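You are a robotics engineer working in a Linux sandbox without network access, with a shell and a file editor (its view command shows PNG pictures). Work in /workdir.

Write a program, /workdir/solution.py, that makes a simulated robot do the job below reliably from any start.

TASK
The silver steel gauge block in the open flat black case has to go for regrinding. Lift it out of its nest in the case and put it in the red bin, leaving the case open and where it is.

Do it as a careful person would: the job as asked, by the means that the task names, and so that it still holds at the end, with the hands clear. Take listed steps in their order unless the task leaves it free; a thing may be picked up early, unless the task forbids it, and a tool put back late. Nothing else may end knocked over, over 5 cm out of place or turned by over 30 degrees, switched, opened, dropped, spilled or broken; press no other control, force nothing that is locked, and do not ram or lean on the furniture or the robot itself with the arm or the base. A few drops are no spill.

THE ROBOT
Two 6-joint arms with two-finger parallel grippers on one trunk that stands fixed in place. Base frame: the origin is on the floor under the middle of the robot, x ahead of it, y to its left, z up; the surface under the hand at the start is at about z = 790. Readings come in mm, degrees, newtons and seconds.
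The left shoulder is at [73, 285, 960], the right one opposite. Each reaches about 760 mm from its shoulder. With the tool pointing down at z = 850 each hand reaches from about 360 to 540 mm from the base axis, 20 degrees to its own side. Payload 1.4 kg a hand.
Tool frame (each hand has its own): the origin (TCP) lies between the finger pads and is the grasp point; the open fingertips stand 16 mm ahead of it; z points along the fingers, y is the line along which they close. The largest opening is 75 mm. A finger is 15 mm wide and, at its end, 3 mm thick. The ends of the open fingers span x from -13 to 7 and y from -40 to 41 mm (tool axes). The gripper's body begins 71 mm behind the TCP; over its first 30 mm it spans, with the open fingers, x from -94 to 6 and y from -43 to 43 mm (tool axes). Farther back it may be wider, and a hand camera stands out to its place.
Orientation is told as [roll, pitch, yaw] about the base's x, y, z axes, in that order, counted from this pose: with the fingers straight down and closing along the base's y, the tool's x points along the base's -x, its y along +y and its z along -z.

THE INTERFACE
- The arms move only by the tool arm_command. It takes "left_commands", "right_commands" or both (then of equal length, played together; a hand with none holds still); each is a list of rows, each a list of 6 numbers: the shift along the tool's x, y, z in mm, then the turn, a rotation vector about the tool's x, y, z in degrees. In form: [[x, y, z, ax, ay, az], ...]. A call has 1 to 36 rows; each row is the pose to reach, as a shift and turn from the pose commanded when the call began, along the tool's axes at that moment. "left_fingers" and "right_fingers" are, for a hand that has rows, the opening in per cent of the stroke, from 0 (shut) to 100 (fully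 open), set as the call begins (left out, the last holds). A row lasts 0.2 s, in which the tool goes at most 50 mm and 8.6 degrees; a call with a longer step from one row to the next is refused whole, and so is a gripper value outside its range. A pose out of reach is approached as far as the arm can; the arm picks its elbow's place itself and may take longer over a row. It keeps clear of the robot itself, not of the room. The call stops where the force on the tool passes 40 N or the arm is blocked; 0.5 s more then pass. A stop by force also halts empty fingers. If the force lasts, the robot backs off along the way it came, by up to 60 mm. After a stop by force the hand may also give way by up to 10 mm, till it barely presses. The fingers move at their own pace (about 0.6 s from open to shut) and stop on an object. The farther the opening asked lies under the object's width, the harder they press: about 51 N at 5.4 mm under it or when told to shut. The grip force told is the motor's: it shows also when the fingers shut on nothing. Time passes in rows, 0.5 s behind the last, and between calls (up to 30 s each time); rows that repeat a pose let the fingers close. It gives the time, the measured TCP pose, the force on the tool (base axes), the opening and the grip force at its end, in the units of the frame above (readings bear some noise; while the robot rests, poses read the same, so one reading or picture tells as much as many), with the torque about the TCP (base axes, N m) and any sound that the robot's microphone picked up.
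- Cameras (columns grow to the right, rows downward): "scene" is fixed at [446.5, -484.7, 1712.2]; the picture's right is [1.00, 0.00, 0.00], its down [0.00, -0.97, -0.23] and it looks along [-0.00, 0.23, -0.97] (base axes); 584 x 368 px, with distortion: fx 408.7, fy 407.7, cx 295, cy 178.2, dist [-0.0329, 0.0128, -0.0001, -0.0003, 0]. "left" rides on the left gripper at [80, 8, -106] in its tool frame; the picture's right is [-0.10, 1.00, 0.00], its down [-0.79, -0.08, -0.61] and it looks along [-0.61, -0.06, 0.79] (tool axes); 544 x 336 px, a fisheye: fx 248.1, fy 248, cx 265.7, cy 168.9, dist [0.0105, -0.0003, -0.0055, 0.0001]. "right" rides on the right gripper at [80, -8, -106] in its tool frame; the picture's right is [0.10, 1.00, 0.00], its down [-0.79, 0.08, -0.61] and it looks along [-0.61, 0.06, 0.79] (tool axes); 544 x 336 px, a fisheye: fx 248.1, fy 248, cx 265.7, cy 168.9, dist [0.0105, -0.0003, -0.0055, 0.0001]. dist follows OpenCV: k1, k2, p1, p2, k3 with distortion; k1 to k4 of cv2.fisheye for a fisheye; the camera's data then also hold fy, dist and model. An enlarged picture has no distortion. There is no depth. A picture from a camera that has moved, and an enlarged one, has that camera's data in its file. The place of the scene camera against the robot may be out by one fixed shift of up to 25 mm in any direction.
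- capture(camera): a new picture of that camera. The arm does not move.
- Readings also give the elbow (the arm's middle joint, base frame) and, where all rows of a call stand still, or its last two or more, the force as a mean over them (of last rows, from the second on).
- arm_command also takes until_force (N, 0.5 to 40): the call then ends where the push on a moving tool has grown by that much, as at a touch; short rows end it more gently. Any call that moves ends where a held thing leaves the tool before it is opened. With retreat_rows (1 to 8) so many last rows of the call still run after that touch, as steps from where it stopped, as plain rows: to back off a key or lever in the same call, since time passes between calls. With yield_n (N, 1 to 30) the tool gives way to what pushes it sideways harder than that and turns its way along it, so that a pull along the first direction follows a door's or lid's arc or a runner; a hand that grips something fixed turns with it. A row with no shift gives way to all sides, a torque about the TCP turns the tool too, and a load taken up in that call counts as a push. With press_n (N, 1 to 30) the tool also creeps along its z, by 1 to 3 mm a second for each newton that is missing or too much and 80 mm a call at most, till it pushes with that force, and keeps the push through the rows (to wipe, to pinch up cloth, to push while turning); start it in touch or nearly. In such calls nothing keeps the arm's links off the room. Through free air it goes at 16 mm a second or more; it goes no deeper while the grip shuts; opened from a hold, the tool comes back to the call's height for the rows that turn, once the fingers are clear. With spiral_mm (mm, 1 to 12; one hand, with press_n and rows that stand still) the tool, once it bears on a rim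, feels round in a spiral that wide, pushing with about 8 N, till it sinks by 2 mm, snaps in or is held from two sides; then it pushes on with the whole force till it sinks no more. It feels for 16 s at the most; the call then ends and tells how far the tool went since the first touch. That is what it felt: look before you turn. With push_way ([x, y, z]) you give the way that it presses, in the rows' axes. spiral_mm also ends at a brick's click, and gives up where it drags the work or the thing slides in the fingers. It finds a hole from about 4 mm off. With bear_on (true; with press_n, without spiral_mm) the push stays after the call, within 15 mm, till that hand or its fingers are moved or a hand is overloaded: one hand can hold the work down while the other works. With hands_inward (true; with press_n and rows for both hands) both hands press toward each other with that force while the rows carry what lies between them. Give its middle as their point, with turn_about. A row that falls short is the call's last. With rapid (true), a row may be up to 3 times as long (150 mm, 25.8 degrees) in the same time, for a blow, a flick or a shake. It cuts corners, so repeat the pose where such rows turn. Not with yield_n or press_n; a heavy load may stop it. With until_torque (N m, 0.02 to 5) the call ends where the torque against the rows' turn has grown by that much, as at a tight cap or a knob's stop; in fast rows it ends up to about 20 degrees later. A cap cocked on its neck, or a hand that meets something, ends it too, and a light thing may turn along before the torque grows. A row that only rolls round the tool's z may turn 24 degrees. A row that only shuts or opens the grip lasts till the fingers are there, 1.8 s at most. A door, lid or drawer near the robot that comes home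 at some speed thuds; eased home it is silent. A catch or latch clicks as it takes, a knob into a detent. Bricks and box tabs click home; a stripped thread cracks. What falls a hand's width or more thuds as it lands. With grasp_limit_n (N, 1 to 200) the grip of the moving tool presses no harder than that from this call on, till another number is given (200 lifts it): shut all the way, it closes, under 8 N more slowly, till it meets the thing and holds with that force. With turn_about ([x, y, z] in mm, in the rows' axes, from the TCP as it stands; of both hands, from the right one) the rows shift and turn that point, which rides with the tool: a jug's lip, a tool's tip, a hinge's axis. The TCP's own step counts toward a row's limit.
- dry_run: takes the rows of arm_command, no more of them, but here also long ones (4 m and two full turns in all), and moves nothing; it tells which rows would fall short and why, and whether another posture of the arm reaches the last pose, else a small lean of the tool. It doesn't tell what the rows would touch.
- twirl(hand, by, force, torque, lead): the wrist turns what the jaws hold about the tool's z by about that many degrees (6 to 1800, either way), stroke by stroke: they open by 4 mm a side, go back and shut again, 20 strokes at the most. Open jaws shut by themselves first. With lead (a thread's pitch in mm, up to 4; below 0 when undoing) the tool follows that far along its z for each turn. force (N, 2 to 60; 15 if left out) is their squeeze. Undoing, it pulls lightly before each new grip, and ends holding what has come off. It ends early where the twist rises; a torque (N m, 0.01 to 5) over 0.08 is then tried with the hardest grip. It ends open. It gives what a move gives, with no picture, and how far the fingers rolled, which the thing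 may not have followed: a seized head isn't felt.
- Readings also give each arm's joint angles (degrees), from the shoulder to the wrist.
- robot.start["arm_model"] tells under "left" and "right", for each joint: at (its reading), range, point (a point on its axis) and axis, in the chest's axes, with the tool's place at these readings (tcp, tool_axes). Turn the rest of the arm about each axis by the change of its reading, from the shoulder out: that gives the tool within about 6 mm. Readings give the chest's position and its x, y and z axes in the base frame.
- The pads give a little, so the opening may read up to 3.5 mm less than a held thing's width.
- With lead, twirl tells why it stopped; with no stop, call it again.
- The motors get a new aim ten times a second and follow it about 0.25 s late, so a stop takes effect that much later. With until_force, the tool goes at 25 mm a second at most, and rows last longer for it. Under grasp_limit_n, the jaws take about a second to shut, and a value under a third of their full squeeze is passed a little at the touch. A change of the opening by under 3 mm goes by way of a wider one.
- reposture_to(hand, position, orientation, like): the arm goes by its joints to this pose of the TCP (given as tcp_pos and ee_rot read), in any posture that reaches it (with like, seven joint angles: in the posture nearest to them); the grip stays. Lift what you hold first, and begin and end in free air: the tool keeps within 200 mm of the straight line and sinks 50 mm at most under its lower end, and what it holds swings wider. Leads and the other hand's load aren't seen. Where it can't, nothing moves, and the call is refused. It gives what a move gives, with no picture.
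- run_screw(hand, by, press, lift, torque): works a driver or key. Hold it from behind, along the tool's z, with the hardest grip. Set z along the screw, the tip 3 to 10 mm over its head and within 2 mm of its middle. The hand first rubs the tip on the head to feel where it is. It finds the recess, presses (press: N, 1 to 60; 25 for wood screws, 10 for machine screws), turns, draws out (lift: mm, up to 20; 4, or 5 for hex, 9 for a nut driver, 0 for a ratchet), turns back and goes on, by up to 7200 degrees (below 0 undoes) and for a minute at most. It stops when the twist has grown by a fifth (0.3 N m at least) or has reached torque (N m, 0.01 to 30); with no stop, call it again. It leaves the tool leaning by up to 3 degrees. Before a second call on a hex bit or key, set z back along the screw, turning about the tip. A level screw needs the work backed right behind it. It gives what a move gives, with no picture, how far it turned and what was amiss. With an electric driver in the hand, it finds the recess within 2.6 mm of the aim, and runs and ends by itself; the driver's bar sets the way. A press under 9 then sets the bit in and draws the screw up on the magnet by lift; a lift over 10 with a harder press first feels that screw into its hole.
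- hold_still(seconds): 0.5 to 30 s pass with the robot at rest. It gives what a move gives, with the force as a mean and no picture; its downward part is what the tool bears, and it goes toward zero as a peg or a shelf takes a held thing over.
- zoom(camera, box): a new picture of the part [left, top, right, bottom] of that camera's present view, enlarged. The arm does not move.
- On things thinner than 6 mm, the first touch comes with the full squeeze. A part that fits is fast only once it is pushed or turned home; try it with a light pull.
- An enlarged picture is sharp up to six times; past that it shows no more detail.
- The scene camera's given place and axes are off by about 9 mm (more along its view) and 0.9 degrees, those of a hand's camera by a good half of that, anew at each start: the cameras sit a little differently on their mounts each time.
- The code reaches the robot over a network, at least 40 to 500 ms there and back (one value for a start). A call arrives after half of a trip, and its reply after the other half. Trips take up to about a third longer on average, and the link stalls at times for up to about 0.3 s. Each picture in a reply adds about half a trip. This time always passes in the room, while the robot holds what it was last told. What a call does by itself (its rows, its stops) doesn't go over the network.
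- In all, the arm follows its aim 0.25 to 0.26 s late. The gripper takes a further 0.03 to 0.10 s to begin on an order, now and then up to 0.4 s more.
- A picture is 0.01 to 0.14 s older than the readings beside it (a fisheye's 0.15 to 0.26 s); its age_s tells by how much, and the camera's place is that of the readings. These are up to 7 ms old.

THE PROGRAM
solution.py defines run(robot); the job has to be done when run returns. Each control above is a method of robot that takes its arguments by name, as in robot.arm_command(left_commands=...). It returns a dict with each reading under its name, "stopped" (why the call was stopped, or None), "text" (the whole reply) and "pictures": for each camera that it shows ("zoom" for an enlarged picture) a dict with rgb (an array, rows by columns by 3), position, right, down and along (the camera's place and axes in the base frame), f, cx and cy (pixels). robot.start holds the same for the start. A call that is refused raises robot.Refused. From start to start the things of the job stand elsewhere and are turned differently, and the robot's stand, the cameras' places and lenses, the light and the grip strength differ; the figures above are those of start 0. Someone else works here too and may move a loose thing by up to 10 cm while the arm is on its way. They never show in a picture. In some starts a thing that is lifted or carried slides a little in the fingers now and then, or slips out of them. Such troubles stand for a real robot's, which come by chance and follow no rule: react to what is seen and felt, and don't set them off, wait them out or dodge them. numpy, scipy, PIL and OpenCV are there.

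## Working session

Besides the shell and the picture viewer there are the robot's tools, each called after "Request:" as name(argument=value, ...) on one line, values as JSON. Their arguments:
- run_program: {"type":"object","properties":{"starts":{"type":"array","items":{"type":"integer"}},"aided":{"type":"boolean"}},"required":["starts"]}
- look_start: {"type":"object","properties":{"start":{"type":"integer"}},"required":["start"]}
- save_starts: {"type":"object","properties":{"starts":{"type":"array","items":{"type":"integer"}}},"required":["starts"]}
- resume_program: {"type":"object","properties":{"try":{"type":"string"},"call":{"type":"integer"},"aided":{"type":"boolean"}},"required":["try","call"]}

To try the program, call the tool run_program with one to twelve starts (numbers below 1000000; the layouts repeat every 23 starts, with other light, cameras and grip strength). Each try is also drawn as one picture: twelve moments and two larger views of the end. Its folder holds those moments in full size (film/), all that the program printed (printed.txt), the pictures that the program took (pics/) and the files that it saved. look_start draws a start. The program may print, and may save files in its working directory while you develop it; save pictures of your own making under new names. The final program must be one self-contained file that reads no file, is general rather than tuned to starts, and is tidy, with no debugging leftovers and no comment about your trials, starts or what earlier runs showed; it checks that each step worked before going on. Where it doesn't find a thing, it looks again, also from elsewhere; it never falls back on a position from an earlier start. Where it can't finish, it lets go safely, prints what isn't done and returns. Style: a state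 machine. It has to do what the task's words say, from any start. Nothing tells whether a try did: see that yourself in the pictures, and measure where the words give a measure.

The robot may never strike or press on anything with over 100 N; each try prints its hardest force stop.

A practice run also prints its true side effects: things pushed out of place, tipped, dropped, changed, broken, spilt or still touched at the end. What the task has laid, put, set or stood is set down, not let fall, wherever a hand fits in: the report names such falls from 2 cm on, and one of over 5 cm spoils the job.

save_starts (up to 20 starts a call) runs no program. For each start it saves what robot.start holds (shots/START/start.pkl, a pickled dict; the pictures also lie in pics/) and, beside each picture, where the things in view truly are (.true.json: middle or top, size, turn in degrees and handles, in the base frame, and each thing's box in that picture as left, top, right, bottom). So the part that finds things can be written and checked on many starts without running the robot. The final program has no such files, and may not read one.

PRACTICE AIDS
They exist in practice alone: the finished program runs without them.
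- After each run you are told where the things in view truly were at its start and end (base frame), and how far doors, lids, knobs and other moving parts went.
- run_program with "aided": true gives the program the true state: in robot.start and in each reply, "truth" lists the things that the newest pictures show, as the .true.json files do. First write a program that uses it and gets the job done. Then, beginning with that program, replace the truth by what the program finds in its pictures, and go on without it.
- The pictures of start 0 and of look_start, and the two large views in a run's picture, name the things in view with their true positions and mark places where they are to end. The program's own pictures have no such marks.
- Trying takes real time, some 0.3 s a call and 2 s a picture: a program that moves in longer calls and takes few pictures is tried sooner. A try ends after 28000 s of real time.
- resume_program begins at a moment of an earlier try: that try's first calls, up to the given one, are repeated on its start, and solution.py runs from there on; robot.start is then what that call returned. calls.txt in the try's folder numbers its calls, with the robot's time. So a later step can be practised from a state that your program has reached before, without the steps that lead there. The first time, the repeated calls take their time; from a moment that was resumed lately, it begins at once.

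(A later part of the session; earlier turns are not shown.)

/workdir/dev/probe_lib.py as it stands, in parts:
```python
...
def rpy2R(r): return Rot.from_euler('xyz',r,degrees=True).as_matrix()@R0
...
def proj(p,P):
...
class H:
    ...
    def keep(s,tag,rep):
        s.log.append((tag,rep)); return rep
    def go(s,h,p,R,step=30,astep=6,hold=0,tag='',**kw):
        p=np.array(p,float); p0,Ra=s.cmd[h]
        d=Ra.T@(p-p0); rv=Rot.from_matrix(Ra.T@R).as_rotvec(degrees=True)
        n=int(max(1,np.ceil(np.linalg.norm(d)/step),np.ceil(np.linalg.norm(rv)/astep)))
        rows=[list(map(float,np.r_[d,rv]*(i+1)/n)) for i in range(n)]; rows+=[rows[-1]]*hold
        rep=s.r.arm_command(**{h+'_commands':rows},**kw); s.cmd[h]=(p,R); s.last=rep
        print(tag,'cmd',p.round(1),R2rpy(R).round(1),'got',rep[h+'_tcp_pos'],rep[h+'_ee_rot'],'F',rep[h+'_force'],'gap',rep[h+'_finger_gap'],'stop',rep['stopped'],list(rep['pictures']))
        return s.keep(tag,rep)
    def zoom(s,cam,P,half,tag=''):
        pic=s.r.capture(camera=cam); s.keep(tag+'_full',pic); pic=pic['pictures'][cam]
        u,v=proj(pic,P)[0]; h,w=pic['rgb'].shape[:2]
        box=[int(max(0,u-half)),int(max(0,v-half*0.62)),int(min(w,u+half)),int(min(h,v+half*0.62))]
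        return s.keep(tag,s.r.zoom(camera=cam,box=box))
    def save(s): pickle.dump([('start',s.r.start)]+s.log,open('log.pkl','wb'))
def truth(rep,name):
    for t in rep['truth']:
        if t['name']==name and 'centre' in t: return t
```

View /workdir/dev/a.png

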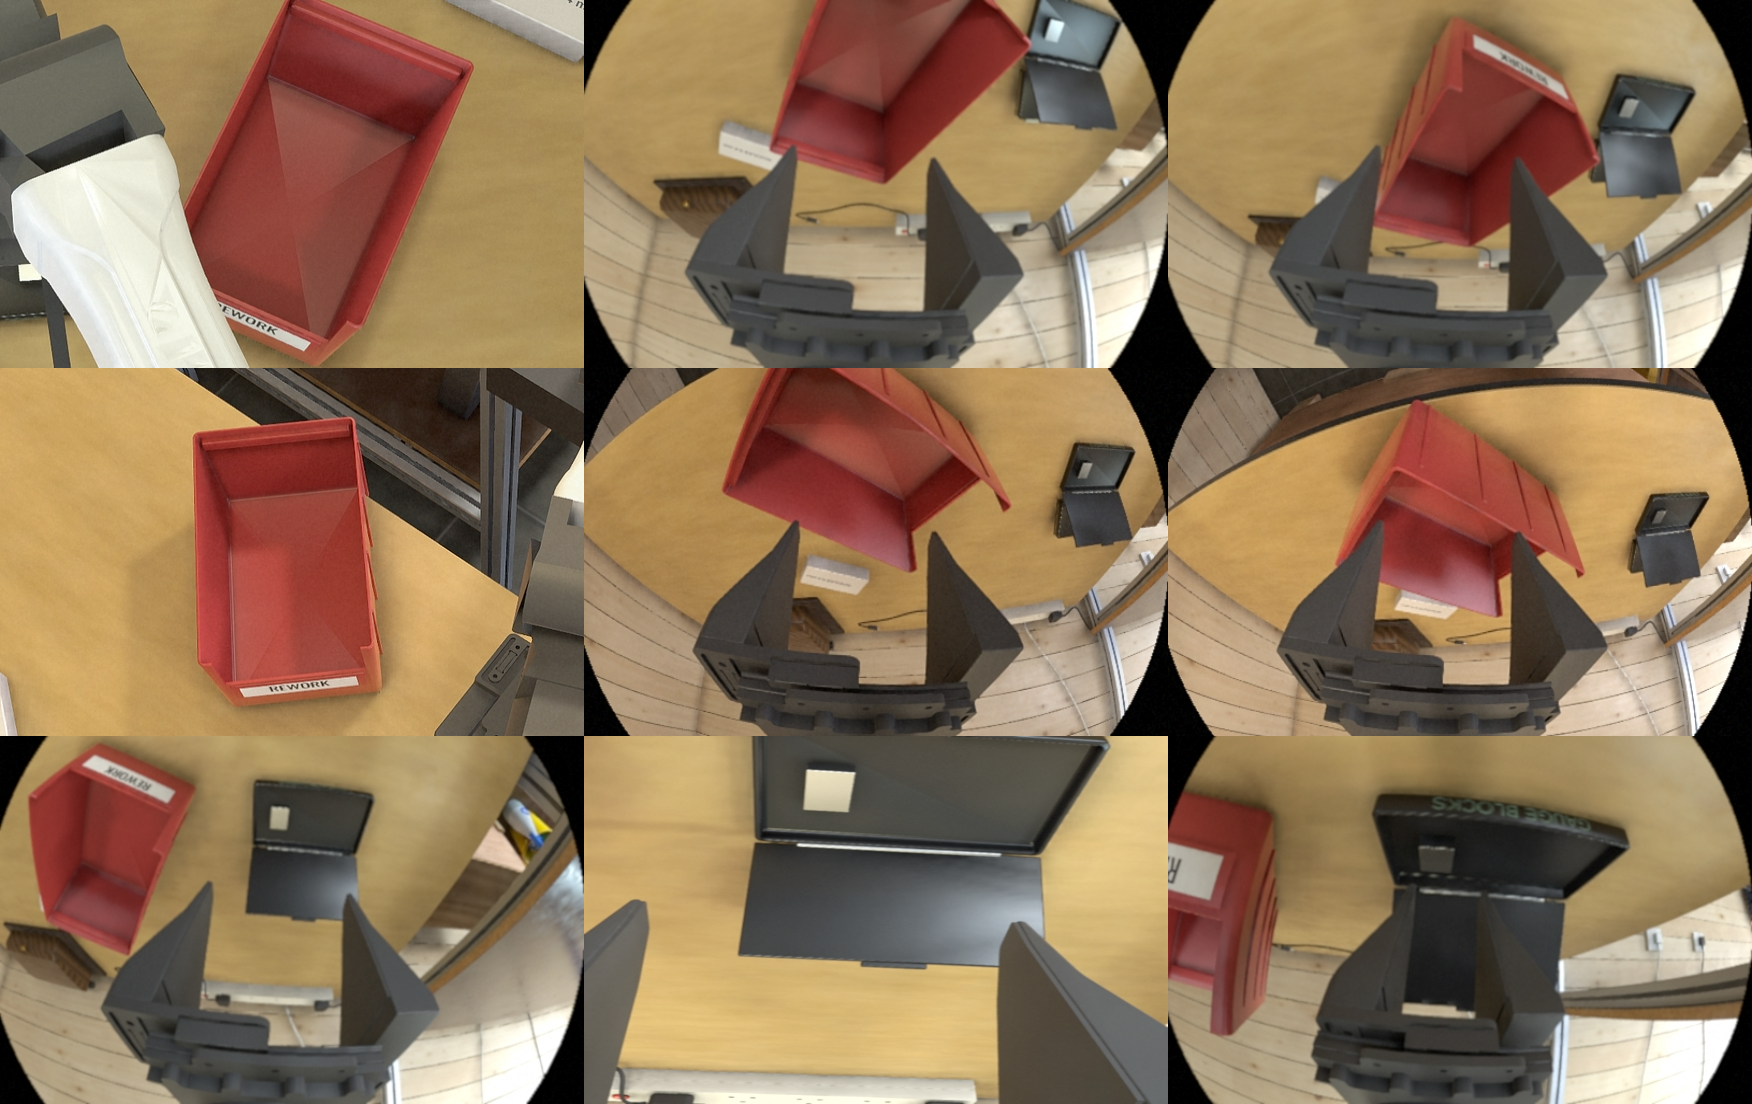

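```bash
cd /workdir
python3 - <<'E'
import pickle,numpy as np
for i in (0,1,9,23,37):
    s=pickle.load(open(f'shots/{i}/start.pkl','rb')); m=s['arm_model']['right']; P=np.array(m['point']); A=np.array(m['axis']); T=np.array(m['tool_axes']); t=np.array(m['tcp'])
    n=np.linalg.norm
    # wrist centre: nearest point of axis 7 to axis 6
    M=np.c_[A[6],-A[5]]; k=np.linalg.lstsq(M,P[5]-P[6],rcond=None)[0]; W=P[6]+k[0]*A[6]
    print(P[0],n((P[1]-P[0])[:2]).round(1),n(P[3]-P[1]).round(1),n(P[4]-P[3]).round(1),n(W-P[4]).round(1),(T@(W-t)).round(1), np.dot(W-P[4],A[5]).round(1), m['at'], s['pictures']['right']['f'], s['pictures']['right']['dist'], s['pictures']['right']['rgb'].shape)
    import sys; sys.path.insert(0,'dev'); from probe_lib import *
    R=rpy2R(s['right_ee_rot']); c=s['pictures']['right']; print('   cam',(R.T@(c['position']-s['right_tcp_pos'])).round(1),(R.T@c['along']).round(3),(R.T@c['right']).round(3), c['cx'],c['cy'])
E
```

```text
[  60.  -300.   -40.9] 20.0 264.0 252.3 74.1 [ -44.1   -0.  -166.3] -0.0 [-6.06, 12.93, 0.0, 94.73, 71.97, 90.26, -6.65] 248.1 [ 0.0105 -0.0003 -0.0055  0.0001] (336, 544, 3)
   cam [  79.5   -7.2 -107.1] [-0.611  0.059  0.789] [0.097 0.995 0.001] 265.7 168.9
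[  60.  -300.   -40.9] 20.0 264.0 252.2 74.0 [-4.390e+01  1.000e-01 -1.663e+02] 0.0 [8.34, 3.23, 0.0, 92.51, 84.02, 89.61, 8.34] 248.1 [ 0.0105 -0.0003 -0.0055  0.0001] (336, 544, 3)
   cam [  79.2   -7.4 -106.8] [-0.61  0.06  0.79] [ 0.098  0.995 -0.   ] 265.7 168.9
[  60.  -300.   -40.9] 20.0 264.0 252.2 74.0 [ -44.1    0.  -166.3] -0.1 [-9.1, 5.42, 0.0, 89.59, 84.79, 89.64, -9.68] 248.1 [ 0.0105 -0.0003 -0.0055  0.0001] (336, 544, 3)
   cam [  79.4   -7.5 -107. ] [-0.608  0.059  0.792] [ 0.095  0.995 -0.001] 265.7 168.9
[  60.  -300.   -40.9] 20.0 264.0 252.2 73.9 [ -43.9    0.  -166.3] 0.0 [-4.59, -3.26, 0.0, 96.71, 86.35, 89.65, -5.17] 248.1 [ 0.0105 -0.0003 -0.0055  0.0001] (336, 544, 3)
   cam [  79.5   -7.8 -106.9] [-0.609  0.06   0.791] [ 0.097  0.995 -0.001] 265.7 168.9
[  60.  -300.   -40.9] 20.0 264.0 252.2 74.0 [-4.400e+01 -1.000e-01 -1.663e+02] 0.0 [6.83, 0.79, 0.0, 102.6, 76.36, 89.58, 6.85] 248.1 [ 0.0105 -0.0003 -0.0055  0.0001] (336, 544, 3)
   cam [  79.9   -7.7 -106.9] [-0.609  0.059  0.791] [ 0.096  0.995 -0.   ] 265.7 168.9
```

```bash
cd /workdir; cat > dev/vis0.py <<'E'
import numpy as np, cv2
from scipy.spatial.transform import Rotation
from scipy.ndimage import map_coordinates
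def rotvec(v): return Rotation.from_rotvec(v,degrees=True).as_matrix()
def rot_z(a): return rotvec([0,0,a])
class Pose:
    def __init__(s,p,R=np.eye(3)): s.p=np.array(p,float); s.R=np.array(R,float)
    def __call__(s,pts): return np.asarray(pts,float)@s.R.T+s.p
    def __matmul__(s,o): return Pose(s(o.p),s.R@o.R)
    def inv(s): return Pose(-s.R.T@s.p,s.R.T)
    def moved(s,d): return Pose(s.p+d[:3],rotvec(d[3:])@s.R)
    @property
    def yaw(s): return np.degrees(np.arctan2(s.R[1,0],s.R[0,0]))
class View:
    def __init__(s,pic):
        s.rgb=np.asarray(pic['rgb'],np.float32); s.h,s.w=s.rgb.shape[:2]
        u,_,v=np.linalg.svd(np.c_[pic['right'],pic['down'],pic['along']]); s.pose=Pose(pic['position'],u@v)
        s.f=np.array([pic['f'],pic.get('fy',pic['f'])]); s.c=np.array([pic['cx'],pic['cy']]); s.model=pic.get('model'); s.k=pic.get('dist')
    def project(s,pts):
        q=(np.asarray(pts,float)-s.pose.p)@s.pose.R; xy,z=q[...,:2],q[...,2:]
        r=np.maximum(np.linalg.norm(xy,axis=-1,keepdims=True),1e-9)
        if s.model=='fisheye':
            t=np.arctan2(r,z); u=np.minimum(t,1.4)**2; k=s.k
            return s.c+s.f*xy/r*t*(1+u*(k[0]+u*(k[1]+u*(k[2]+u*k[3]))))
        z=np.maximum(z,1.); g=1
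        if s.model:
            u=np.minimum((r/z)**2,1.5); g=1+u*(s.k[0]+u*s.k[1])
        return s.c+s.f*xy/z*g
class Shape:
    def __init__(s,faces,step=6.):
        s.loops=[];P=[];D=[];seen=set()
        for f in faces:
            f=np.array(f,float); loop=[]
            for a,b in zip(f,np.roll(f,-1,0)):
                L=np.linalg.norm(b-a); n=max(2,int(L/step))
                loop.append(np.linspace(a,b,max(2,int(L/20)),endpoint=False))
                key=frozenset([tuple(a.round(2)),tuple(b.round(2))])
                if key not in seen:
                    seen.add(key); P.append(a+np.outer(np.linspace(.12,.88,n),b-a)); D.append(np.tile((b-a)/L,(n,1)))
            s.loops.append(np.vstack(loop))
        s.pts=np.vstack(P); s.dirs=np.vstack(D); s.all=np.vstack(s.loops); s.cuts=np.cumsum([len(l) for l in s.loops])[:-1]
    def mask(s,view,pose,scale=1):
        m=np.zeros((int(view.h*scale),int(view.w*scale)),np.uint8)
        uv=np.clip((view.project(pose(s.all))+.5)*scale-.5,-2e4,2e4)
        for l in np.split(np.round(uv*8).astype(np.int32),s.cuts): cv2.fillPoly(m,[l],1,shift=3)
        return m
def prism(a,b):
    a,b=np.array(a,float),np.array(b,float); n=len(a)
    return [a,b]+[[a[i],a[(i+1)%n],b[(i+1)%n],b[i]] for i in range(n)]
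def rect(x,y,z): return [[-x,-y,z],[x,-y,z],[x,y,z],[-x,y,z]]
def sample(img,uv): return map_coordinates(img,[uv[...,1],uv[...,0]],order=1,mode='nearest')
def fit(view,shape,pose,feat,hidden,reaches,prior=None,sig=(30,30,15,4,4,30),floor=4):
    prior=prior or pose; feat=cv2.GaussianBlur(feat,(0,0),0.8); sig=np.array(sig,float)
    for reach in reaches:
        uv=view.project(pose(shape.pts)); t=view.project(pose(shape.pts+shape.dirs*.5))-uv
        n=t[:,::-1]*[1,-1]/np.maximum(np.linalg.norm(t,axis=1,keepdims=True),1e-9)
        m=shape.mask(view,pose).astype(np.float32); side=sample(m,uv-1.8*n)-sample(m,uv+1.8*n)
        ok=(abs(side)>.8)&(uv>3).all(1)&(uv<[view.w-4,view.h-4]).all(1)&(sample(hidden,uv)<.5)
        n=(n*np.sign(side)[:,None])[ok]; uv=uv[ok]; P=shape.pts[ok]
        if len(P)<8: return pose,0,None
        s=np.arange(-reach-1,reach+1.01,.5); at=uv[:,None]+s[:,None]*n[:,None]
        prof=sample(feat,at); g=(prof[:,:-4]-prof[:,4:])/2*(sample(hidden,at[:,2:-2])<.5); s=s[2:-2]
        i=np.clip(np.argmax(g*np.exp(-.5*(s/reach)**2),1),1,len(s)-2); r=np.arange(len(i)); a,b,c=g[r,i-1],g[r,i],g[r,i+1]
        off=s[i]+.5*np.clip(.5*(a-c)/np.minimum(a-2*b+c,-1e-6),-1,1); good=b>floor
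        J=np.stack([((view.project(pose.moved(e*.1)(P))-uv)*n).sum(1)/.1 for e in np.eye(6)],1)
        d0=np.r_[prior.p-pose.p,Rotation.from_matrix(prior.R@pose.R.T).as_rotvec(degrees=True)]; d=np.zeros(6)
        for sc in np.geomspace(reach,max(.7,reach/5),6):
            w=good/(1+((off-J@d)/sc)**2)**2/sc**2*.2
            d=np.linalg.solve(J.T@(J*w[:,None])+np.diag(sig**-2),J.T@(w*off)+d0/sig**2)
        pose=pose.moved(d); res=off-J@d
    return pose,np.mean(good&(abs(res)<1.5)),(uv,n,off,good,res,P)
def case_shape(x=45,y=70,h=12.3,L=90,zp=14,tk=2,ly=70,xp=45):
    c,s=np.cos(np.radians(70)),np.sin(np.radians(70))
    lid=np.array([[xp,-ly,zp],[xp,ly,zp],[xp+L*c,ly,zp+L*s],[xp+L*c,-ly,zp+L*s]])
    return Shape(prism(rect(x,y,0),rect(x,y,h))+prism(lid,lid+tk*np.array([s,0,-c])))
def bin_shape(bx=70,by=113,tx=75,ty=117.5,h=125,hf=65,ys=-85,yf=-117.5,t=4):
    xf=bx+(tx-bx)*hf/h
    side=np.array([[bx,-by,0],[bx,by,0],[tx,ty,h],[tx,ys,h],[xf,yf,hf]]); o=side*[-1,1,1]
    F=prism(side,side-[t,0,0])+prism(o,o+[t,0,0])
    F+=[[side[0],side[1],o[1],o[0]],[side[1],side[2],o[2],o[1]],[side[0],side[4],o[4],o[0]]]
    return Shape(F)
def finger_mask(view,tool,gap,grow=9):
    prof=np.array([[8,16,3],[-4,16,3],[-14,5,6],[-41,-25,14],[-94,-43,28],[-94,-53,28],[8,-53,28],[8,-40,28],[8,-20,13]])
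    m=np.zeros((view.h,view.w),np.uint8)
    sets=[np.r_[np.c_[prof[:,0],np.full(len(prof),s*gap/2),prof[:,1]],np.c_[prof[:,0],s*(gap/2+prof[:,2]),prof[:,1]]] for s in(-1,1)]
    sets.append(np.array([[x,y,z] for x in(8,-94) for y in(-45,45) for z in(-50,-80)]))
    for S in sets: cv2.fillConvexPoly(m,cv2.convexHull(np.clip(view.project(tool(S)),-2e4,2e4).astype(np.int32)),1)
    return m
E
cat > dev/t1.py <<'E'
import sys,pickle; sys.path.insert(0,'dev')
from vis0 import *
from probe_lib import rpy2R,truth
np.set_printoptions(suppress=True,precision=1)
Rt=np.c_[[0.097,0.995,0],[-0.787,0.077,-0.612],[-0.609,0.059,0.791]]; u,_,v=np.linalg.svd(Rt); MOUNT=Pose([79.5,-7.5,-107],u@v)
def hid(v,gap):
    m=finger_mask(v,v.pose@MOUNT.inv(),gap); m=cv2.dilate(m,np.ones((25,25),np.uint8))
    yy,xx=np.mgrid[:v.h,:v.w]; m[np.hypot(xx-v.c[0],yy-v.c[1])>262]=1
    return m.astype(np.float32)
def draw(v,info,H):
    im=cv2.resize(v.rgb[...,::-1].astype(np.uint8),None,fx=1.5,fy=1.5,interpolation=cv2.INTER_CUBIC)
    if info:
        for q,n,o,g,r,_ in zip(*info):
            a=((q+(o-r)*n+.5)*1.5-.5).round().astype(int); cv2.circle(im,tuple(map(int,a)),1,(0,255,0) if g and abs(r)<1.5 else (255,0,255),-1)
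    return im
if __name__=='__main__':
  ims=[]
  for s in (21,13,18):
    L=dict(pickle.load(open(f'runs/005_start{s}/log.pkl','rb')))
    c=truth(L['start'],'gauge case'); b=truth(L['start'],'rework bin')
    for tag,gap in [('case_hi',75),('bin_hi',75),('bin_back',75),('low80_full',36),('low45_full',36),('low25_full',36)]:
        v=View(L[tag]['pictures']['right']); H=hid(v,gap); R,G,B=np.moveaxis(v.rgb,2,0)
        for name,sh,P,F in [('case',case_shape(),Pose(c['centre'][:2]+[790],rot_z(c['yaw']+90)),-R),('bin',bin_shape(),Pose(b['centre'][:2]+[790],rot_z(b['yaw'])),R-2*G+B)]:
            if name=='bin' and 'low' in tag: continue
            Q,q,info=fit(v,sh,P,F,H,[30,25,20,14,10,7,5,4,3,3])
            E=P@Q.inv(); tool=v.pose@MOUNT.inv()
            print(s,tag,name,'q%.2f'%q,'rot err',Rotation.from_matrix(E.R).as_rotvec(degrees=True),'tcp err',E(tool.p)-tool.p, 'rms %.2f'%np.sqrt(np.median(info[4]**2)) if info else '')
            if s in(21,13) and (tag,name) in [('bin_back','bin'),('low45_full','case')]: ims.append(draw(v,info,H))
  cv2.imwrite('dev/a.png',np.vstack([np.hstack(ims[:2]),np.hstack(ims[2:])]))
E
python3 dev/t1.py
```

```text
21 case_hi case q0.93 rot err [ 0.1 -0.  -0.4] tcp err [0.4 4.2 9.4] rms 0.23
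21 case_hi bin q0.91 rot err [-1.4 -0.8 -1. ] tcp err [ 1.7  6.7 -1.3] rms 0.34
21 bin_hi case q0.64 rot err [ 1.4 -1.5  0.2] tcp err [-0.4 -3.9 -0.3] rms 0.63
21 bin_hi bin q0.89 rot err [-0.3 -1.8 -0.1] tcp err [-3.7  4.3  6.5] rms 0.10
21 bin_back case q0.74 rot err [ 0.8 -0.7  0.3] tcp err [-0.6 -3.3  4.5] rms 0.27
21 bin_back bin q0.59 rot err [ 0.1 -0.8 -0.1] tcp err [-14.3  15.2  -3.8] rms 0.62
21 low80_full case q0.97 rot err [ 0.4 -1.2 -0.3] tcp err [-6.   2.8  7.2] rms 0.26
21 low45_full case q0.99 rot err [ 0.6 -1.4  0.1] tcp err [-6.9  4.   6.6] rms 0.15
21 low25_full case q0.98 rot err [ 0.4 -1.6  0. ] tcp err [-6.8  4.2  6. ] rms 0.17
13 case_hi case q0.91 rot err [-0.1  2.1  2.8] tcp err [-8.8 -6.1 -1.7] rms 0.15
13 case_hi bin q0.91 rot err [0.  0.9 3.8] tcp err [-14.5  -7.3  -2.2] rms 0.20
13 bin_hi case q0.77 rot err [2.4 0.8 2.5] tcp err [-12.8   7.2  -4.7] rms 0.31
13 bin_hi bin q0.77 rot err [1.6 1.7 2.9] tcp err [-4.5  9.  -3.8] rms 0.25
13 bin_back case q0.79 rot err [2.5 1.  2.8] tcp err [-8.8 10.2 -4.4] rms 0.31
13 bin_back bin q0.87 rot err [1.6 0.  3.1] tcp err [-6.5 13.2 -7.5] rms 0.14
13 low80_full case q1.00 rot err [-1.2  2.7  3. ] tcp err [-6.5 -7.2 -7.9] rms 0.15
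13 low45_full case q0.98 rot err [-1.3  2.6  3.3] tcp err [-6.6 -6.  -7.9] rms 0.13
13 low25_full case q0.98 rot err [-1.3  3.   3.5] tcp err [-6.  -6.  -7.5] rms 0.12
18 case_hi case q1.00 rot err [ 0.4 -0.1 -0.2] tcp err [-2.2  4.8 17. ] rms 0.15
18 case_hi bin q1.00 rot err [ 0.8 -1.8  0.1] tcp err [0.2 3.4 4.8] rms 0.07
18 bin_hi case q0.82 rot err [ 1.2 -2.7  0.6] tcp err [-8.6 -6.   6.1] rms 0.28
18 bin_hi bin q0.78 rot err [-1.2 -3.1  0.4] tcp err [-25.2  -8.7   7.1] rms 0.32
18 bin_back case q0.84 rot err [ 1.3 -3.2  0.7] tcp err [-8.  -5.1  0.5] rms 0.23
18 bin_back bin q0.87 rot err [ 0.1 -2.   0.1] tcp err [-2.1 -1.   8.9] rms 0.32
18 low80_full case q0.98 rot err [ 1.7 -0.1  1.6] tcp err [-5.  -5.1 10.3] rms 0.28
18 low45_full case q0.99 rot err [ 1.5 -1.4  1.5] tcp err [-7.8 -3.4  8.1] rms 0.23
18 low25_full case q0.97 rot err [ 0.4 -1.9 -0. ] tcp err [-11.9   3.5   9.2] rms 0.13
```

View /workdir/dev/a.png

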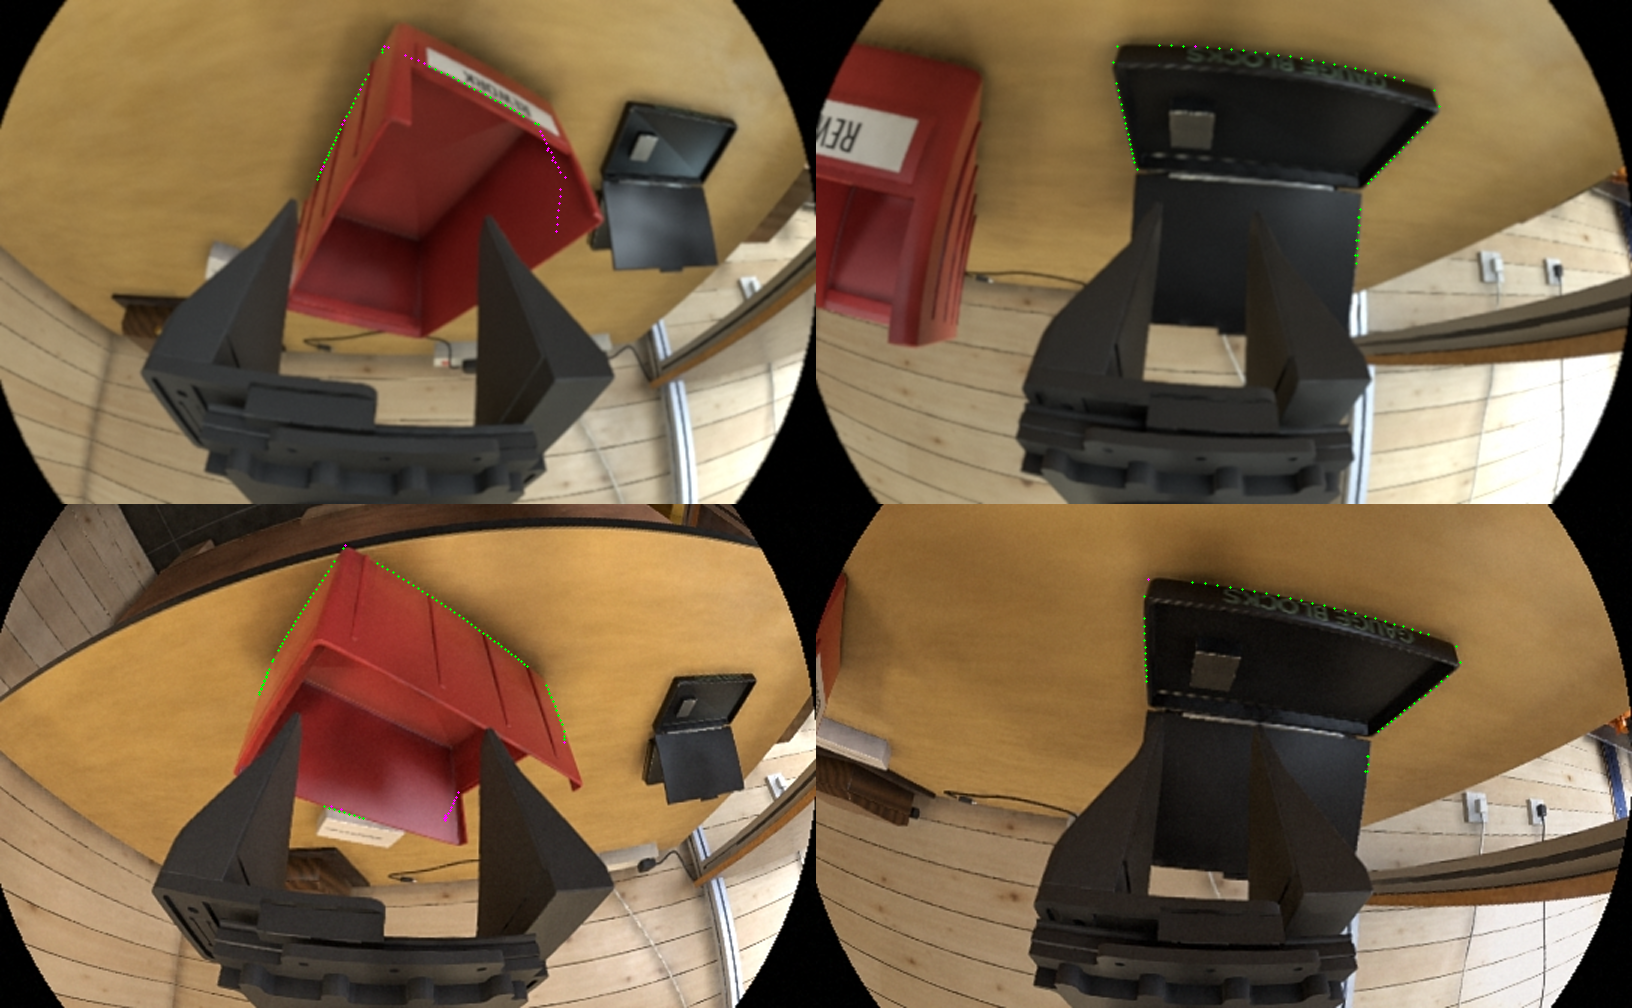

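```bash
cd /workdir; cat > dev/kin0.py <<'E'
BASE=np.array([60.,-300.,960.]); WRIST=np.array([-44.,0,-166.3]); R0_=np.diag([-1.,1,-1])
def ik(p,R):
    W=p+R@WRIST-BASE; q1=np.arctan2(W[...,1],W[...,0]); c,s=np.cos(q1),np.sin(q1); z=R[...,2]
    phi=np.arctan2(z[...,0]*c+z[...,1]*s,-z[...,2]); lean=np.arcsin(np.clip(z[...,1]*c-z[...,0]*s,-1,1))
    a6=-np.stack([np.cos(phi)*c,np.cos(phi)*s,np.sin(phi)],-1)
    roll=np.arctan2(-(a6*R[...,1]).sum(-1),(a6*R[...,0]).sum(-1))
    r=np.hypot(W[...,0],W[...,1])-74*np.sin(phi)-20; h=W[...,2]+74*np.cos(phi); d=np.hypot(r,h)
    q2=np.arctan2(r,h)-np.arccos(np.clip((264**2+d*d-252.2**2)/(2*264*d),-1,1))
    q4=np.pi-np.arccos(np.clip((264**2+252.2**2-d*d)/(2*264*252.2),-1,1))+np.radians(13.77)
    return np.degrees(np.stack([q1,q2,q4,np.pi-phi-q2-q4,lean,roll],-1)),d
E
python3 - <<'E'
import sys,pickle; sys.path.insert(0,'dev')
from probe_lib import *
exec(open('dev/kin0.py').read()); np.set_printoptions(suppress=True,precision=1)
for s in (21,5,18):
  for tag,r in pickle.load(open(f'runs/005_start{s}/log.pkl','rb'))[2:]:
    if 'right_joint angles' in r: print(s,*ik(np.array(r['right_tcp_pos']),rpy2R(r['right_ee_rot'])),r['right_joint angles'],r['stopped'])
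print(pickle.load(open(f'runs/005_start5/log.pkl','rb'))[3][1]['text'])
E
```

```text
21 [ 0.2  9.1 84.5 81.1  0.3  0.4] 421.0327838224574 [0.2, 9.2, 0.0, 84.5, 81.0, 89.7, 0.4] None
21 [17.4 36.9 51.9 76.6 -4.1 16.9] 487.87310817040293 [17.4, 36.9, 0.0, 51.9, 76.6, 94.1, 16.9] None
21 [-10.4  53.1  18.   88.2  -0.   -0.5] 515.8510806850409 [-10.4, 52.5, 0.0, 19.3, 87.6, 90.0, -0.5] None
21 [-12.7  22.7  79.5  60.2   0.9  -2.7] 433.7132273147225 [-12.6, 22.7, 0.0, 79.5, 60.2, 89.2, -2.7] None
21 [18.6 24.3 73.4 58.3 -7.5 17. ] 447.93214311649353 [18.6, 24.3, 0.0, 73.5, 58.2, 97.6, 17.1] None
21 [ 18.9  27.4  94.4  24.2 -10.4  16.4] 393.59972245447693 [18.9, 27.4, 0.0, 94.4, 24.3, 100.4, 16.4] None
21 [ 18.5  32.5  94.5  19.  -10.4  15.7] 393.3347446385461 [18.6, 32.5, 0.0, 94.6, 19.0, 100.4, 15.7] None
21 [ 18.3  36.1  94.5  15.9 -10.5  15.5] 393.32929782992153 [18.3, 36.0, 0.0, 94.5, 15.9, 100.4, 15.5] None
5 [ 0.3 10.5 84.6 81.   0.2  0.4] 420.7930574425121 [0.4, 10.5, 0.0, 84.7, 80.9, 89.9, 0.5] None
5 [18.4 48.2 30.9 87.8 -3.8 17.9] 510.4658994192029 [18.4, 48.0, 0.0, 31.2, 87.6, 93.8, 17.9] None
5 [13.3 49.2 28.6 87.6 -3.5 13.3] 511.8914239575095 [13.3, 49.2, 0.0, 28.5, 87.7, 93.5, 13.3] None
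5 [15.5 22.  79.4 64.9 -3.6 15.2] 433.7758930360746 [15.5, 22.0, 0.0, 79.5, 64.8, 93.6, 15.2] None
5 [ 41.4  38.7  49.8  75.4 -11.9  38.7] 490.8598196916914 [41.4, 38.7, 0.0, 50.0, 75.3, 101.8, 38.7] None
5 [ 42.2  37.3  78.3  40.7 -18.8  37.7] 436.4465456921485 [42.2, 37.3, 0.0, 78.4, 40.7, 108.8, 37.7] None
5 [ 41.8  40.6  80.4  34.7 -18.8  37. ] 431.44016096090587 [41.8, 40.6, 0.0, 80.5, 34.6, 108.8, 37.0] None
5 [ 41.3  43.3  80.8  31.5 -18.7  36.5] 430.4313171045758 [41.3, 43.3, 0.0, 80.7, 31.6, 108.8, 36.5] None
18 [ 0.1  9.3 84.6 81.  -0.   0. ] 420.70082818378364 [0.1, 9.3, 0.0, 84.6, 81.0, 90.0, 0.1] None
18 [14.3 45.9 34.1 88.3 -2.7 13.7] 508.0874071912795 [14.3, 45.7, 0.0, 34.6, 88.0, 92.7, 13.7] None
18 [-24.3  26.3  61.3  75.7   2.5 -12.1] 472.5104126624415 [-24.3, 26.4, 0.0, 61.1, 75.8, 87.6, -12.1] None
18 [-30.1   8.7  90.5  65.2   4.  -17.7] 404.887386619075 [-30.1, 8.7, 0.0, 90.4, 65.2, 86.0, -17.7] None
18 [15.4 31.  60.  67.6 -5.3 14.3] 474.77904795826487 [15.4, 31.1, 0.0, 59.9, 67.7, 95.3, 14.2] None
18 [15.7 29.9 87.8 31.  -7.6 14.2] 412.1510148463035 [15.7, 30.0, 0.0, 87.8, 31.1, 97.6, 14.1] None
18 [15.6 34.3 89.1 25.5 -7.7 13.6] 408.74748436115243 [15.6, 34.3, 0.0, 89.1, 25.5, 97.7, 13.6] None
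18 [15.5 37.8 89.  22.8 -7.7 13.3] 408.99936849063977 [15.5, 37.8, 0.0, 89.0, 22.7, 97.7, 13.3] None
time: 6.6
left_tcp_pos: [299.1, 301.4, 998.4]
left_ee_rot: [0.2, 0.3, 0.2]
left_force: [-1.4, -0.8, -1.3]
left_ft_torque: [0.05, -0.02, 0.07]
left_finger_gap: 75.0
left_gripper_force: 0.0
left_joint angles: [-0.2, 2.8, 0.0, 97.7, 79.8, 90.2, 0.0]
left_elbow: [93.1, 299.9, 1224.0]
right_tcp_pos: [495.8, -152.7, 997.4]
right_ee_rot: [0.5, -13.7, 0.0]
right_force: [-10.8, -4.6, -4.4]
right_ft_torque: [0.06, -0.02, 0.08]
right_finger_gap: 75.0
right_gripper_force: 0.1
right_joint angles: [18.4, 48.0, 0.0, 31.2, 87.6, 93.8, 17.9]
right_elbow: [264.9, -232.0, 1137.1]
right hand out of reach, approached as far as the arm can: row 8 (row 8: joint 4 at its end (1 is at the shoulder); short by 20.0 mm and 0.0 degrees)
right joints allow a turn about the tool's z of: [100.0, -140.0]
chest position: [0.1, 0.1, 959.9]
chest axes: [[1.0, 0.0, 0.0], [0.0, 1.0, 0.0], [0.0, 0.0, 1.0]]
```

```bash
cd /workdir; cat dev/probe_lib.py > solution.py; cat >> solution.py <<'E'
def zoom2(h,cam,P,half,tag):
    pic=h.r.start['pictures'][cam]; u,v=proj(pic,P)[0]; H_,W_=pic['rgb'].shape[:2]
    return h.keep(tag,h.r.zoom(camera=cam,box=[int(max(0,u-half)),int(max(0,v-half*.63)),int(min(W_,u+half)),int(min(H_,v+half*.63))]))
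def run(robot):
    h=H(robot)
    B=np.array(truth(robot.start,'rework bin')['centre'])
    h.go('right',[270,-330,980],rpy2R([0,-5,0]),right_fingers=100)
    zoom2(h,'scene',B,135,'binz')
    for i,(dx,dy,z,t,yaw) in enumerate([(-230,0,900,-25,0),(-150,0,980,-30,0),(-170,-110,950,-25,25),(-170,110,950,-25,-25)]):
        h.go('right',[B[0]+dx,B[1]+dy,z],rpy2R([0,t,yaw]),hold=2)
        h.keep(f'v{i}',robot.capture(camera='right'))
    h.save()
E
```

```text
(no output)
```

Request:
run_program(starts=[1,20,6,5], aided=true)

```text
start 1: the program ran to its end; ended at 10 s after 10 calls; force stops 0; side effects: none; picture: runs/006_start1/film.png
truly, at the start (base frame, mm): gauge block middle [600.0, -118.0, 798.0], turned -90.0 degrees; rework bin top [634.0, -375.0, 794.0], turned -2.0 degrees; rework bin middle [634.0, -375.0, 852.0], turned -2.0 degrees; gauge case middle [600.0, -80.0, 796.0], turned -90.0 degrees; gauge case lid middle [662.0, -80.0, 846.0], turned to 110.0 degrees (shut 0.0, open 110.0)
truly, at the end (base frame, mm): gauge block middle [600.0, -118.0, 798.0], turned -90.0 degrees; rework bin top [634.0, -375.0, 794.0], turned -2.0 degrees; rework bin middle [634.0, -375.0, 852.0], turned -2.0 degrees; gauge case middle [600.0, -80.0, 796.0], turned -90.0 degrees; gauge case lid middle [662.0, -80.0, 846.0], turned to 110.0 degrees (shut 0.0, open 110.0); bit case middle [697.0, -79.0, 813.0], turned -86.0 degrees; bit case lid middle [701.0, -79.0, 805.0], turned to -0.0 degrees (shut 0.0, open 110.0); fuse pack middle [737.0, -72.0, 799.0], turned -88.0 degrees
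truly, parts that move: gauge case lid turns from 0 (shut) to 110 (open) degrees: 110 at the start, 110 to 110 on the way, 110 at the end; bit case lid turns from 0 (shut) to 110 (open) degrees: -0 at the start, -0 to -0 on the way, -0 at the end
 cmd [ 270. -330.  980.] [ 0. -5.  0.] got [269.4, -328.6, 979.4] [-0.1, -4.8, 0.0] F [4.3, -1.0, 2.8] gap 75.0 stop None []
 cmd [ 404. -375.  900.] [  0. -25.   0.] got [403.8, -374.3, 901.7] [-0.1, -24.9, -0.1] F [-0.7, 0.3, 0.1] gap 75.0 stop None []
 cmd [ 484. -375.  980.] [  0. -30.   0.] got [482.4, -377.0, 981.1] [-0.3, -30.3, 0.1] F [-4.6, 0.7, -2.2] gap 75.0 stop None []
 cmd [ 464. -485.  950.] [ -0. -25.  25.] got [462.2, -485.6, 951.1] [-0.3, -25.0, 24.7] F [-4.4, 3.5, -1.9] gap 75.0 stop None []
 cmd [ 464. -265.  950.] [  0. -25. -25.] got [464.4, -264.3, 952.0] [0.3, -25.3, -24.9] F [-3.9, -0.1, -0.7] gap 75.0 stop None []

start 20: the program ran to its end; ended at 11 s after 10 calls; force stops 0; side effects: none; picture: runs/006_start20/film.png
truly, at the start (base frame, mm): gauge block middle [550.0, -118.0, 798.0], turned -90.0 degrees; rework bin top [677.0, -298.0, 794.0], turned -66.0 degrees; gauge case middle [550.0, -80.0, 796.0], turned -90.0 degrees; rework bin middle [677.0, -298.0, 852.0], turned -66.0 degrees; gauge case lid middle [612.0, -80.0, 846.0], turned to 110.0 degrees (shut 0.0, open 110.0); bit case middle [647.0, -79.0, 813.0], turned -86.0 degrees; bit case lid middle [651.0, -79.0, 805.0], turned to -0.0 degrees (shut 0.0, open 110.0); fuse pack middle [687.0, -72.0, 799.0], turned -88.0 degrees
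truly, at the end (base frame, mm): gauge block middle [550.0, -118.0, 798.0], turned -90.0 degrees; rework bin top [677.0, -298.0, 794.0], turned -66.0 degrees; gauge case lid middle [612.0, -80.0, 846.0], turned to 110.0 degrees (shut 0.0, open 110.0); gauge case middle [550.0, -80.0, 796.0], turned -90.0 degrees; bit case middle [647.0, -79.0, 813.0], turned -86.0 degrees; bit case lid middle [651.0, -79.0, 805.0], turned to -0.0 degrees (shut 0.0, open 110.0); rework bin middle [677.0, -298.0, 852.0], turned -66.0 degrees; fuse pack middle [687.0, -72.0, 799.0], turned -88.0 degrees
truly, parts that move: gauge case lid turns from 0 (shut) to 110 (open) degrees: 110 at the start, 110 to 110 on the way, 110 at the end; bit case lid turns from 0 (shut) to 110 (open) degrees: -0 at the start, -0 to -0 on the way, -0 at the end
 cmd [ 270. -330.  980.] [ 0. -5.  0.] got [268.9, -327.1, 977.0] [0.0, -4.8, 0.2] F [3.5, 1.3, 2.6] gap 75.0 stop None []
 cmd [ 447. -298.  900.] [  0. -25.   0.] got [444.3, -300.0, 901.5] [0.3, -24.7, 0.2] F [-4.8, -0.5, -0.9] gap 75.0 stop None []
 cmd [ 527. -298.  980.] [  0. -30.   0.] got [525.7, -298.4, 981.6] [0.2, -30.5, 0.0] F [-5.6, -0.3, -1.8] gap 75.0 stop None []
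 cmd [ 507. -408.  950.] [ -0. -25.  25.] got [507.4, -407.8, 952.7] [-0.5, -25.3, 25.1] F [-5.1, 2.1, -1.7] gap 75.0 stop None []
 cmd [ 507. -188.  950.] [  0. -25. -25.] got [504.8, -187.1, 952.3] [0.6, -25.3, -24.7] F [-3.1, -0.2, -0.4] gap 75.0 stop None []

start 6: the program ran to its end; ended at 11 s after 10 calls; force stops 0; side effects: none; picture: runs/006_start6/film.png
truly, at the start (base frame, mm): gauge block middle [600.0, -118.0, 798.0], turned -90.0 degrees; rework bin top [629.0, -398.0, 794.0], turned 176.0 degrees; gauge case middle [600.0, -80.0, 796.0], turned -90.0 degrees; rework bin middle [629.0, -398.0, 852.0], turned 176.0 degrees; gauge case lid middle [662.0, -80.0, 846.0], turned to 110.0 degrees (shut 0.0, open 110.0)
truly, at the end (base frame, mm): gauge block middle [600.0, -118.0, 798.0], turned -90.0 degrees; rework bin top [629.0, -398.0, 794.0], turned 176.0 degrees; rework bin middle [629.0, -398.0, 852.0], turned 176.0 degrees; gauge case middle [600.0, -80.0, 796.0], turned -90.0 degrees; gauge case lid middle [662.0, -80.0, 846.0], turned to 110.0 degrees (shut 0.0, open 110.0); bit case middle [697.0, -79.0, 813.0], turned -86.0 degrees; bit case lid middle [701.0, -79.0, 805.0], turned to -0.0 degrees (shut 0.0, open 110.0); fuse pack middle [737.0, -72.0, 799.0], turned -88.0 degrees
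truly, parts that move: gauge case lid turns from 0 (shut) to 110 (open) degrees: 110 at the start, 110 to 110 on the way, 110 at the end; bit case lid turns from 0 (shut) to 110 (open) degrees: -0 at the start, -0 to -0 on the way, -0 at the end
 cmd [ 270. -330.  980.] [ 0. -5.  0.] got [273.3, -329.1, 979.1] [-0.2, -5.0, 0.0] F [5.7, -0.7, 2.3] gap 75.2 stop None []
 cmd [ 399. -398.  900.] [  0. -25.   0.] got [398.3, -396.5, 901.8] [-0.1, -24.7, -0.1] F [-1.2, 0.8, 1.0] gap 75.2 stop None []
 cmd [ 479. -398.  980.] [  0. -30.   0.] got [478.1, -402.2, 981.1] [-0.4, -30.1, 0.0] F [-2.0, -0.9, -0.6] gap 75.2 stop None []
 cmd [ 459. -508.  950.] [ -0. -25.  25.] got [458.1, -507.8, 951.1] [-0.3, -24.9, 25.0] F [-4.5, 3.2, -2.6] gap 75.2 stop None []
 cmd [ 459. -288.  950.] [  0. -25. -25.] got [457.8, -287.4, 946.3] [0.0, -24.9, -24.7] F [-3.1, -1.3, -2.0] gap 75.2 stop None []

start 5: the program ran to its end; ended at 14 s after 10 calls; force stops 0; side effects: none; picture: runs/006_start5/film.png
truly, at the start (base frame, mm): gauge block middle [600.0, -118.0, 798.0], turned -90.0 degrees; rework bin top [666.0, -315.0, 794.0], turned 15.0 degrees; rework bin middle [666.0, -315.0, 852.0], turned 15.0 degrees; gauge case middle [600.0, -80.0, 796.0], turned -90.0 degrees; gauge case lid middle [662.0, -80.0, 846.0], turned to 110.0 degrees (shut 0.0, open 110.0); bit case middle [697.0, -79.0, 813.0], turned -86.0 degrees; bit case lid middle [701.0, -79.0, 805.0], turned to -0.0 degrees (shut 0.0, open 110.0)
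truly, at the end (base frame, mm): gauge block middle [600.0, -118.0, 798.0], turned -90.0 degrees; rework bin top [666.0, -315.0, 794.0], turned 15.0 degrees; gauge case middle [600.0, -80.0, 796.0], turned -90.0 degrees; rework bin middle [666.0, -315.0, 852.0], turned 15.0 degrees; gauge case lid middle [662.0, -80.0, 846.0], turned to 110.0 degrees (shut 0.0, open 110.0); bit case middle [697.0, -79.0, 813.0], turned -86.0 degrees; bit case lid middle [701.0, -79.0, 805.0], turned to -0.0 degrees (shut 0.0, open 110.0); fuse pack middle [737.0, -72.0, 799.0], turned -88.0 degrees
truly, parts that move: gauge case lid turns from 0 (shut) to 110 (open) degrees: 110 at the start, 110 to 110 on the way, 110 at the end; bit case lid turns from 0 (shut) to 110 (open) degrees: -0 at the start, -0 to -0 on the way, -0 at the end
 cmd [ 270. -330.  980.] [ 0. -5.  0.] got [273.2, -330.6, 980.1] [-0.3, -4.9, -0.2] F [5.5, 0.8, 3.0] gap 75.0 stop None []
 cmd [ 436. -315.  900.] [  0. -25.   0.] got [432.2, -315.4, 899.9] [0.0, -24.6, -0.1] F [-2.2, -0.3, -0.7] gap 75.0 stop None []
 cmd [ 516. -315.  980.] [  0. -30.   0.] got [514.4, -316.2, 981.6] [-0.2, -30.4, 0.1] F [-5.2, 0.2, -2.3] gap 75.0 stop None []
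 cmd [ 496. -425.  950.] [ -0. -25.  25.] got [495.6, -424.0, 951.9] [-0.2, -25.3, 24.9] F [-2.9, 0.9, -1.0] gap 75.0 stop None []
 cmd [ 496. -205.  950.] [  0. -25. -25.] got [495.4, -205.6, 952.1] [0.5, -25.0, -25.0] F [-4.2, -2.4, -1.8] gap 75.0 stop None []
```

```bash
cd /workdir; python3 - <<'E'
import cv2,numpy as np,pickle
def get(s,tag):
    L=dict(pickle.load(open(f'runs/006_start{s}/log.pkl','rb'))); p=list(L[tag]['pictures'].values())[0]
    return cv2.resize(p['rgb'][...,::-1],(584,368),interpolation=cv2.INTER_CUBIC)
m=np.vstack([np.hstack([get(s,t) for t in ts]) for s,ts in [(20,['binz','v0','v3']),(6,['binz','v0','v3'])]])
m=(255*(m/255.)**0.8).astype(np.uint8)
cv2.imwrite('dev/a.png',m)
E
```

```text
(no output)
```

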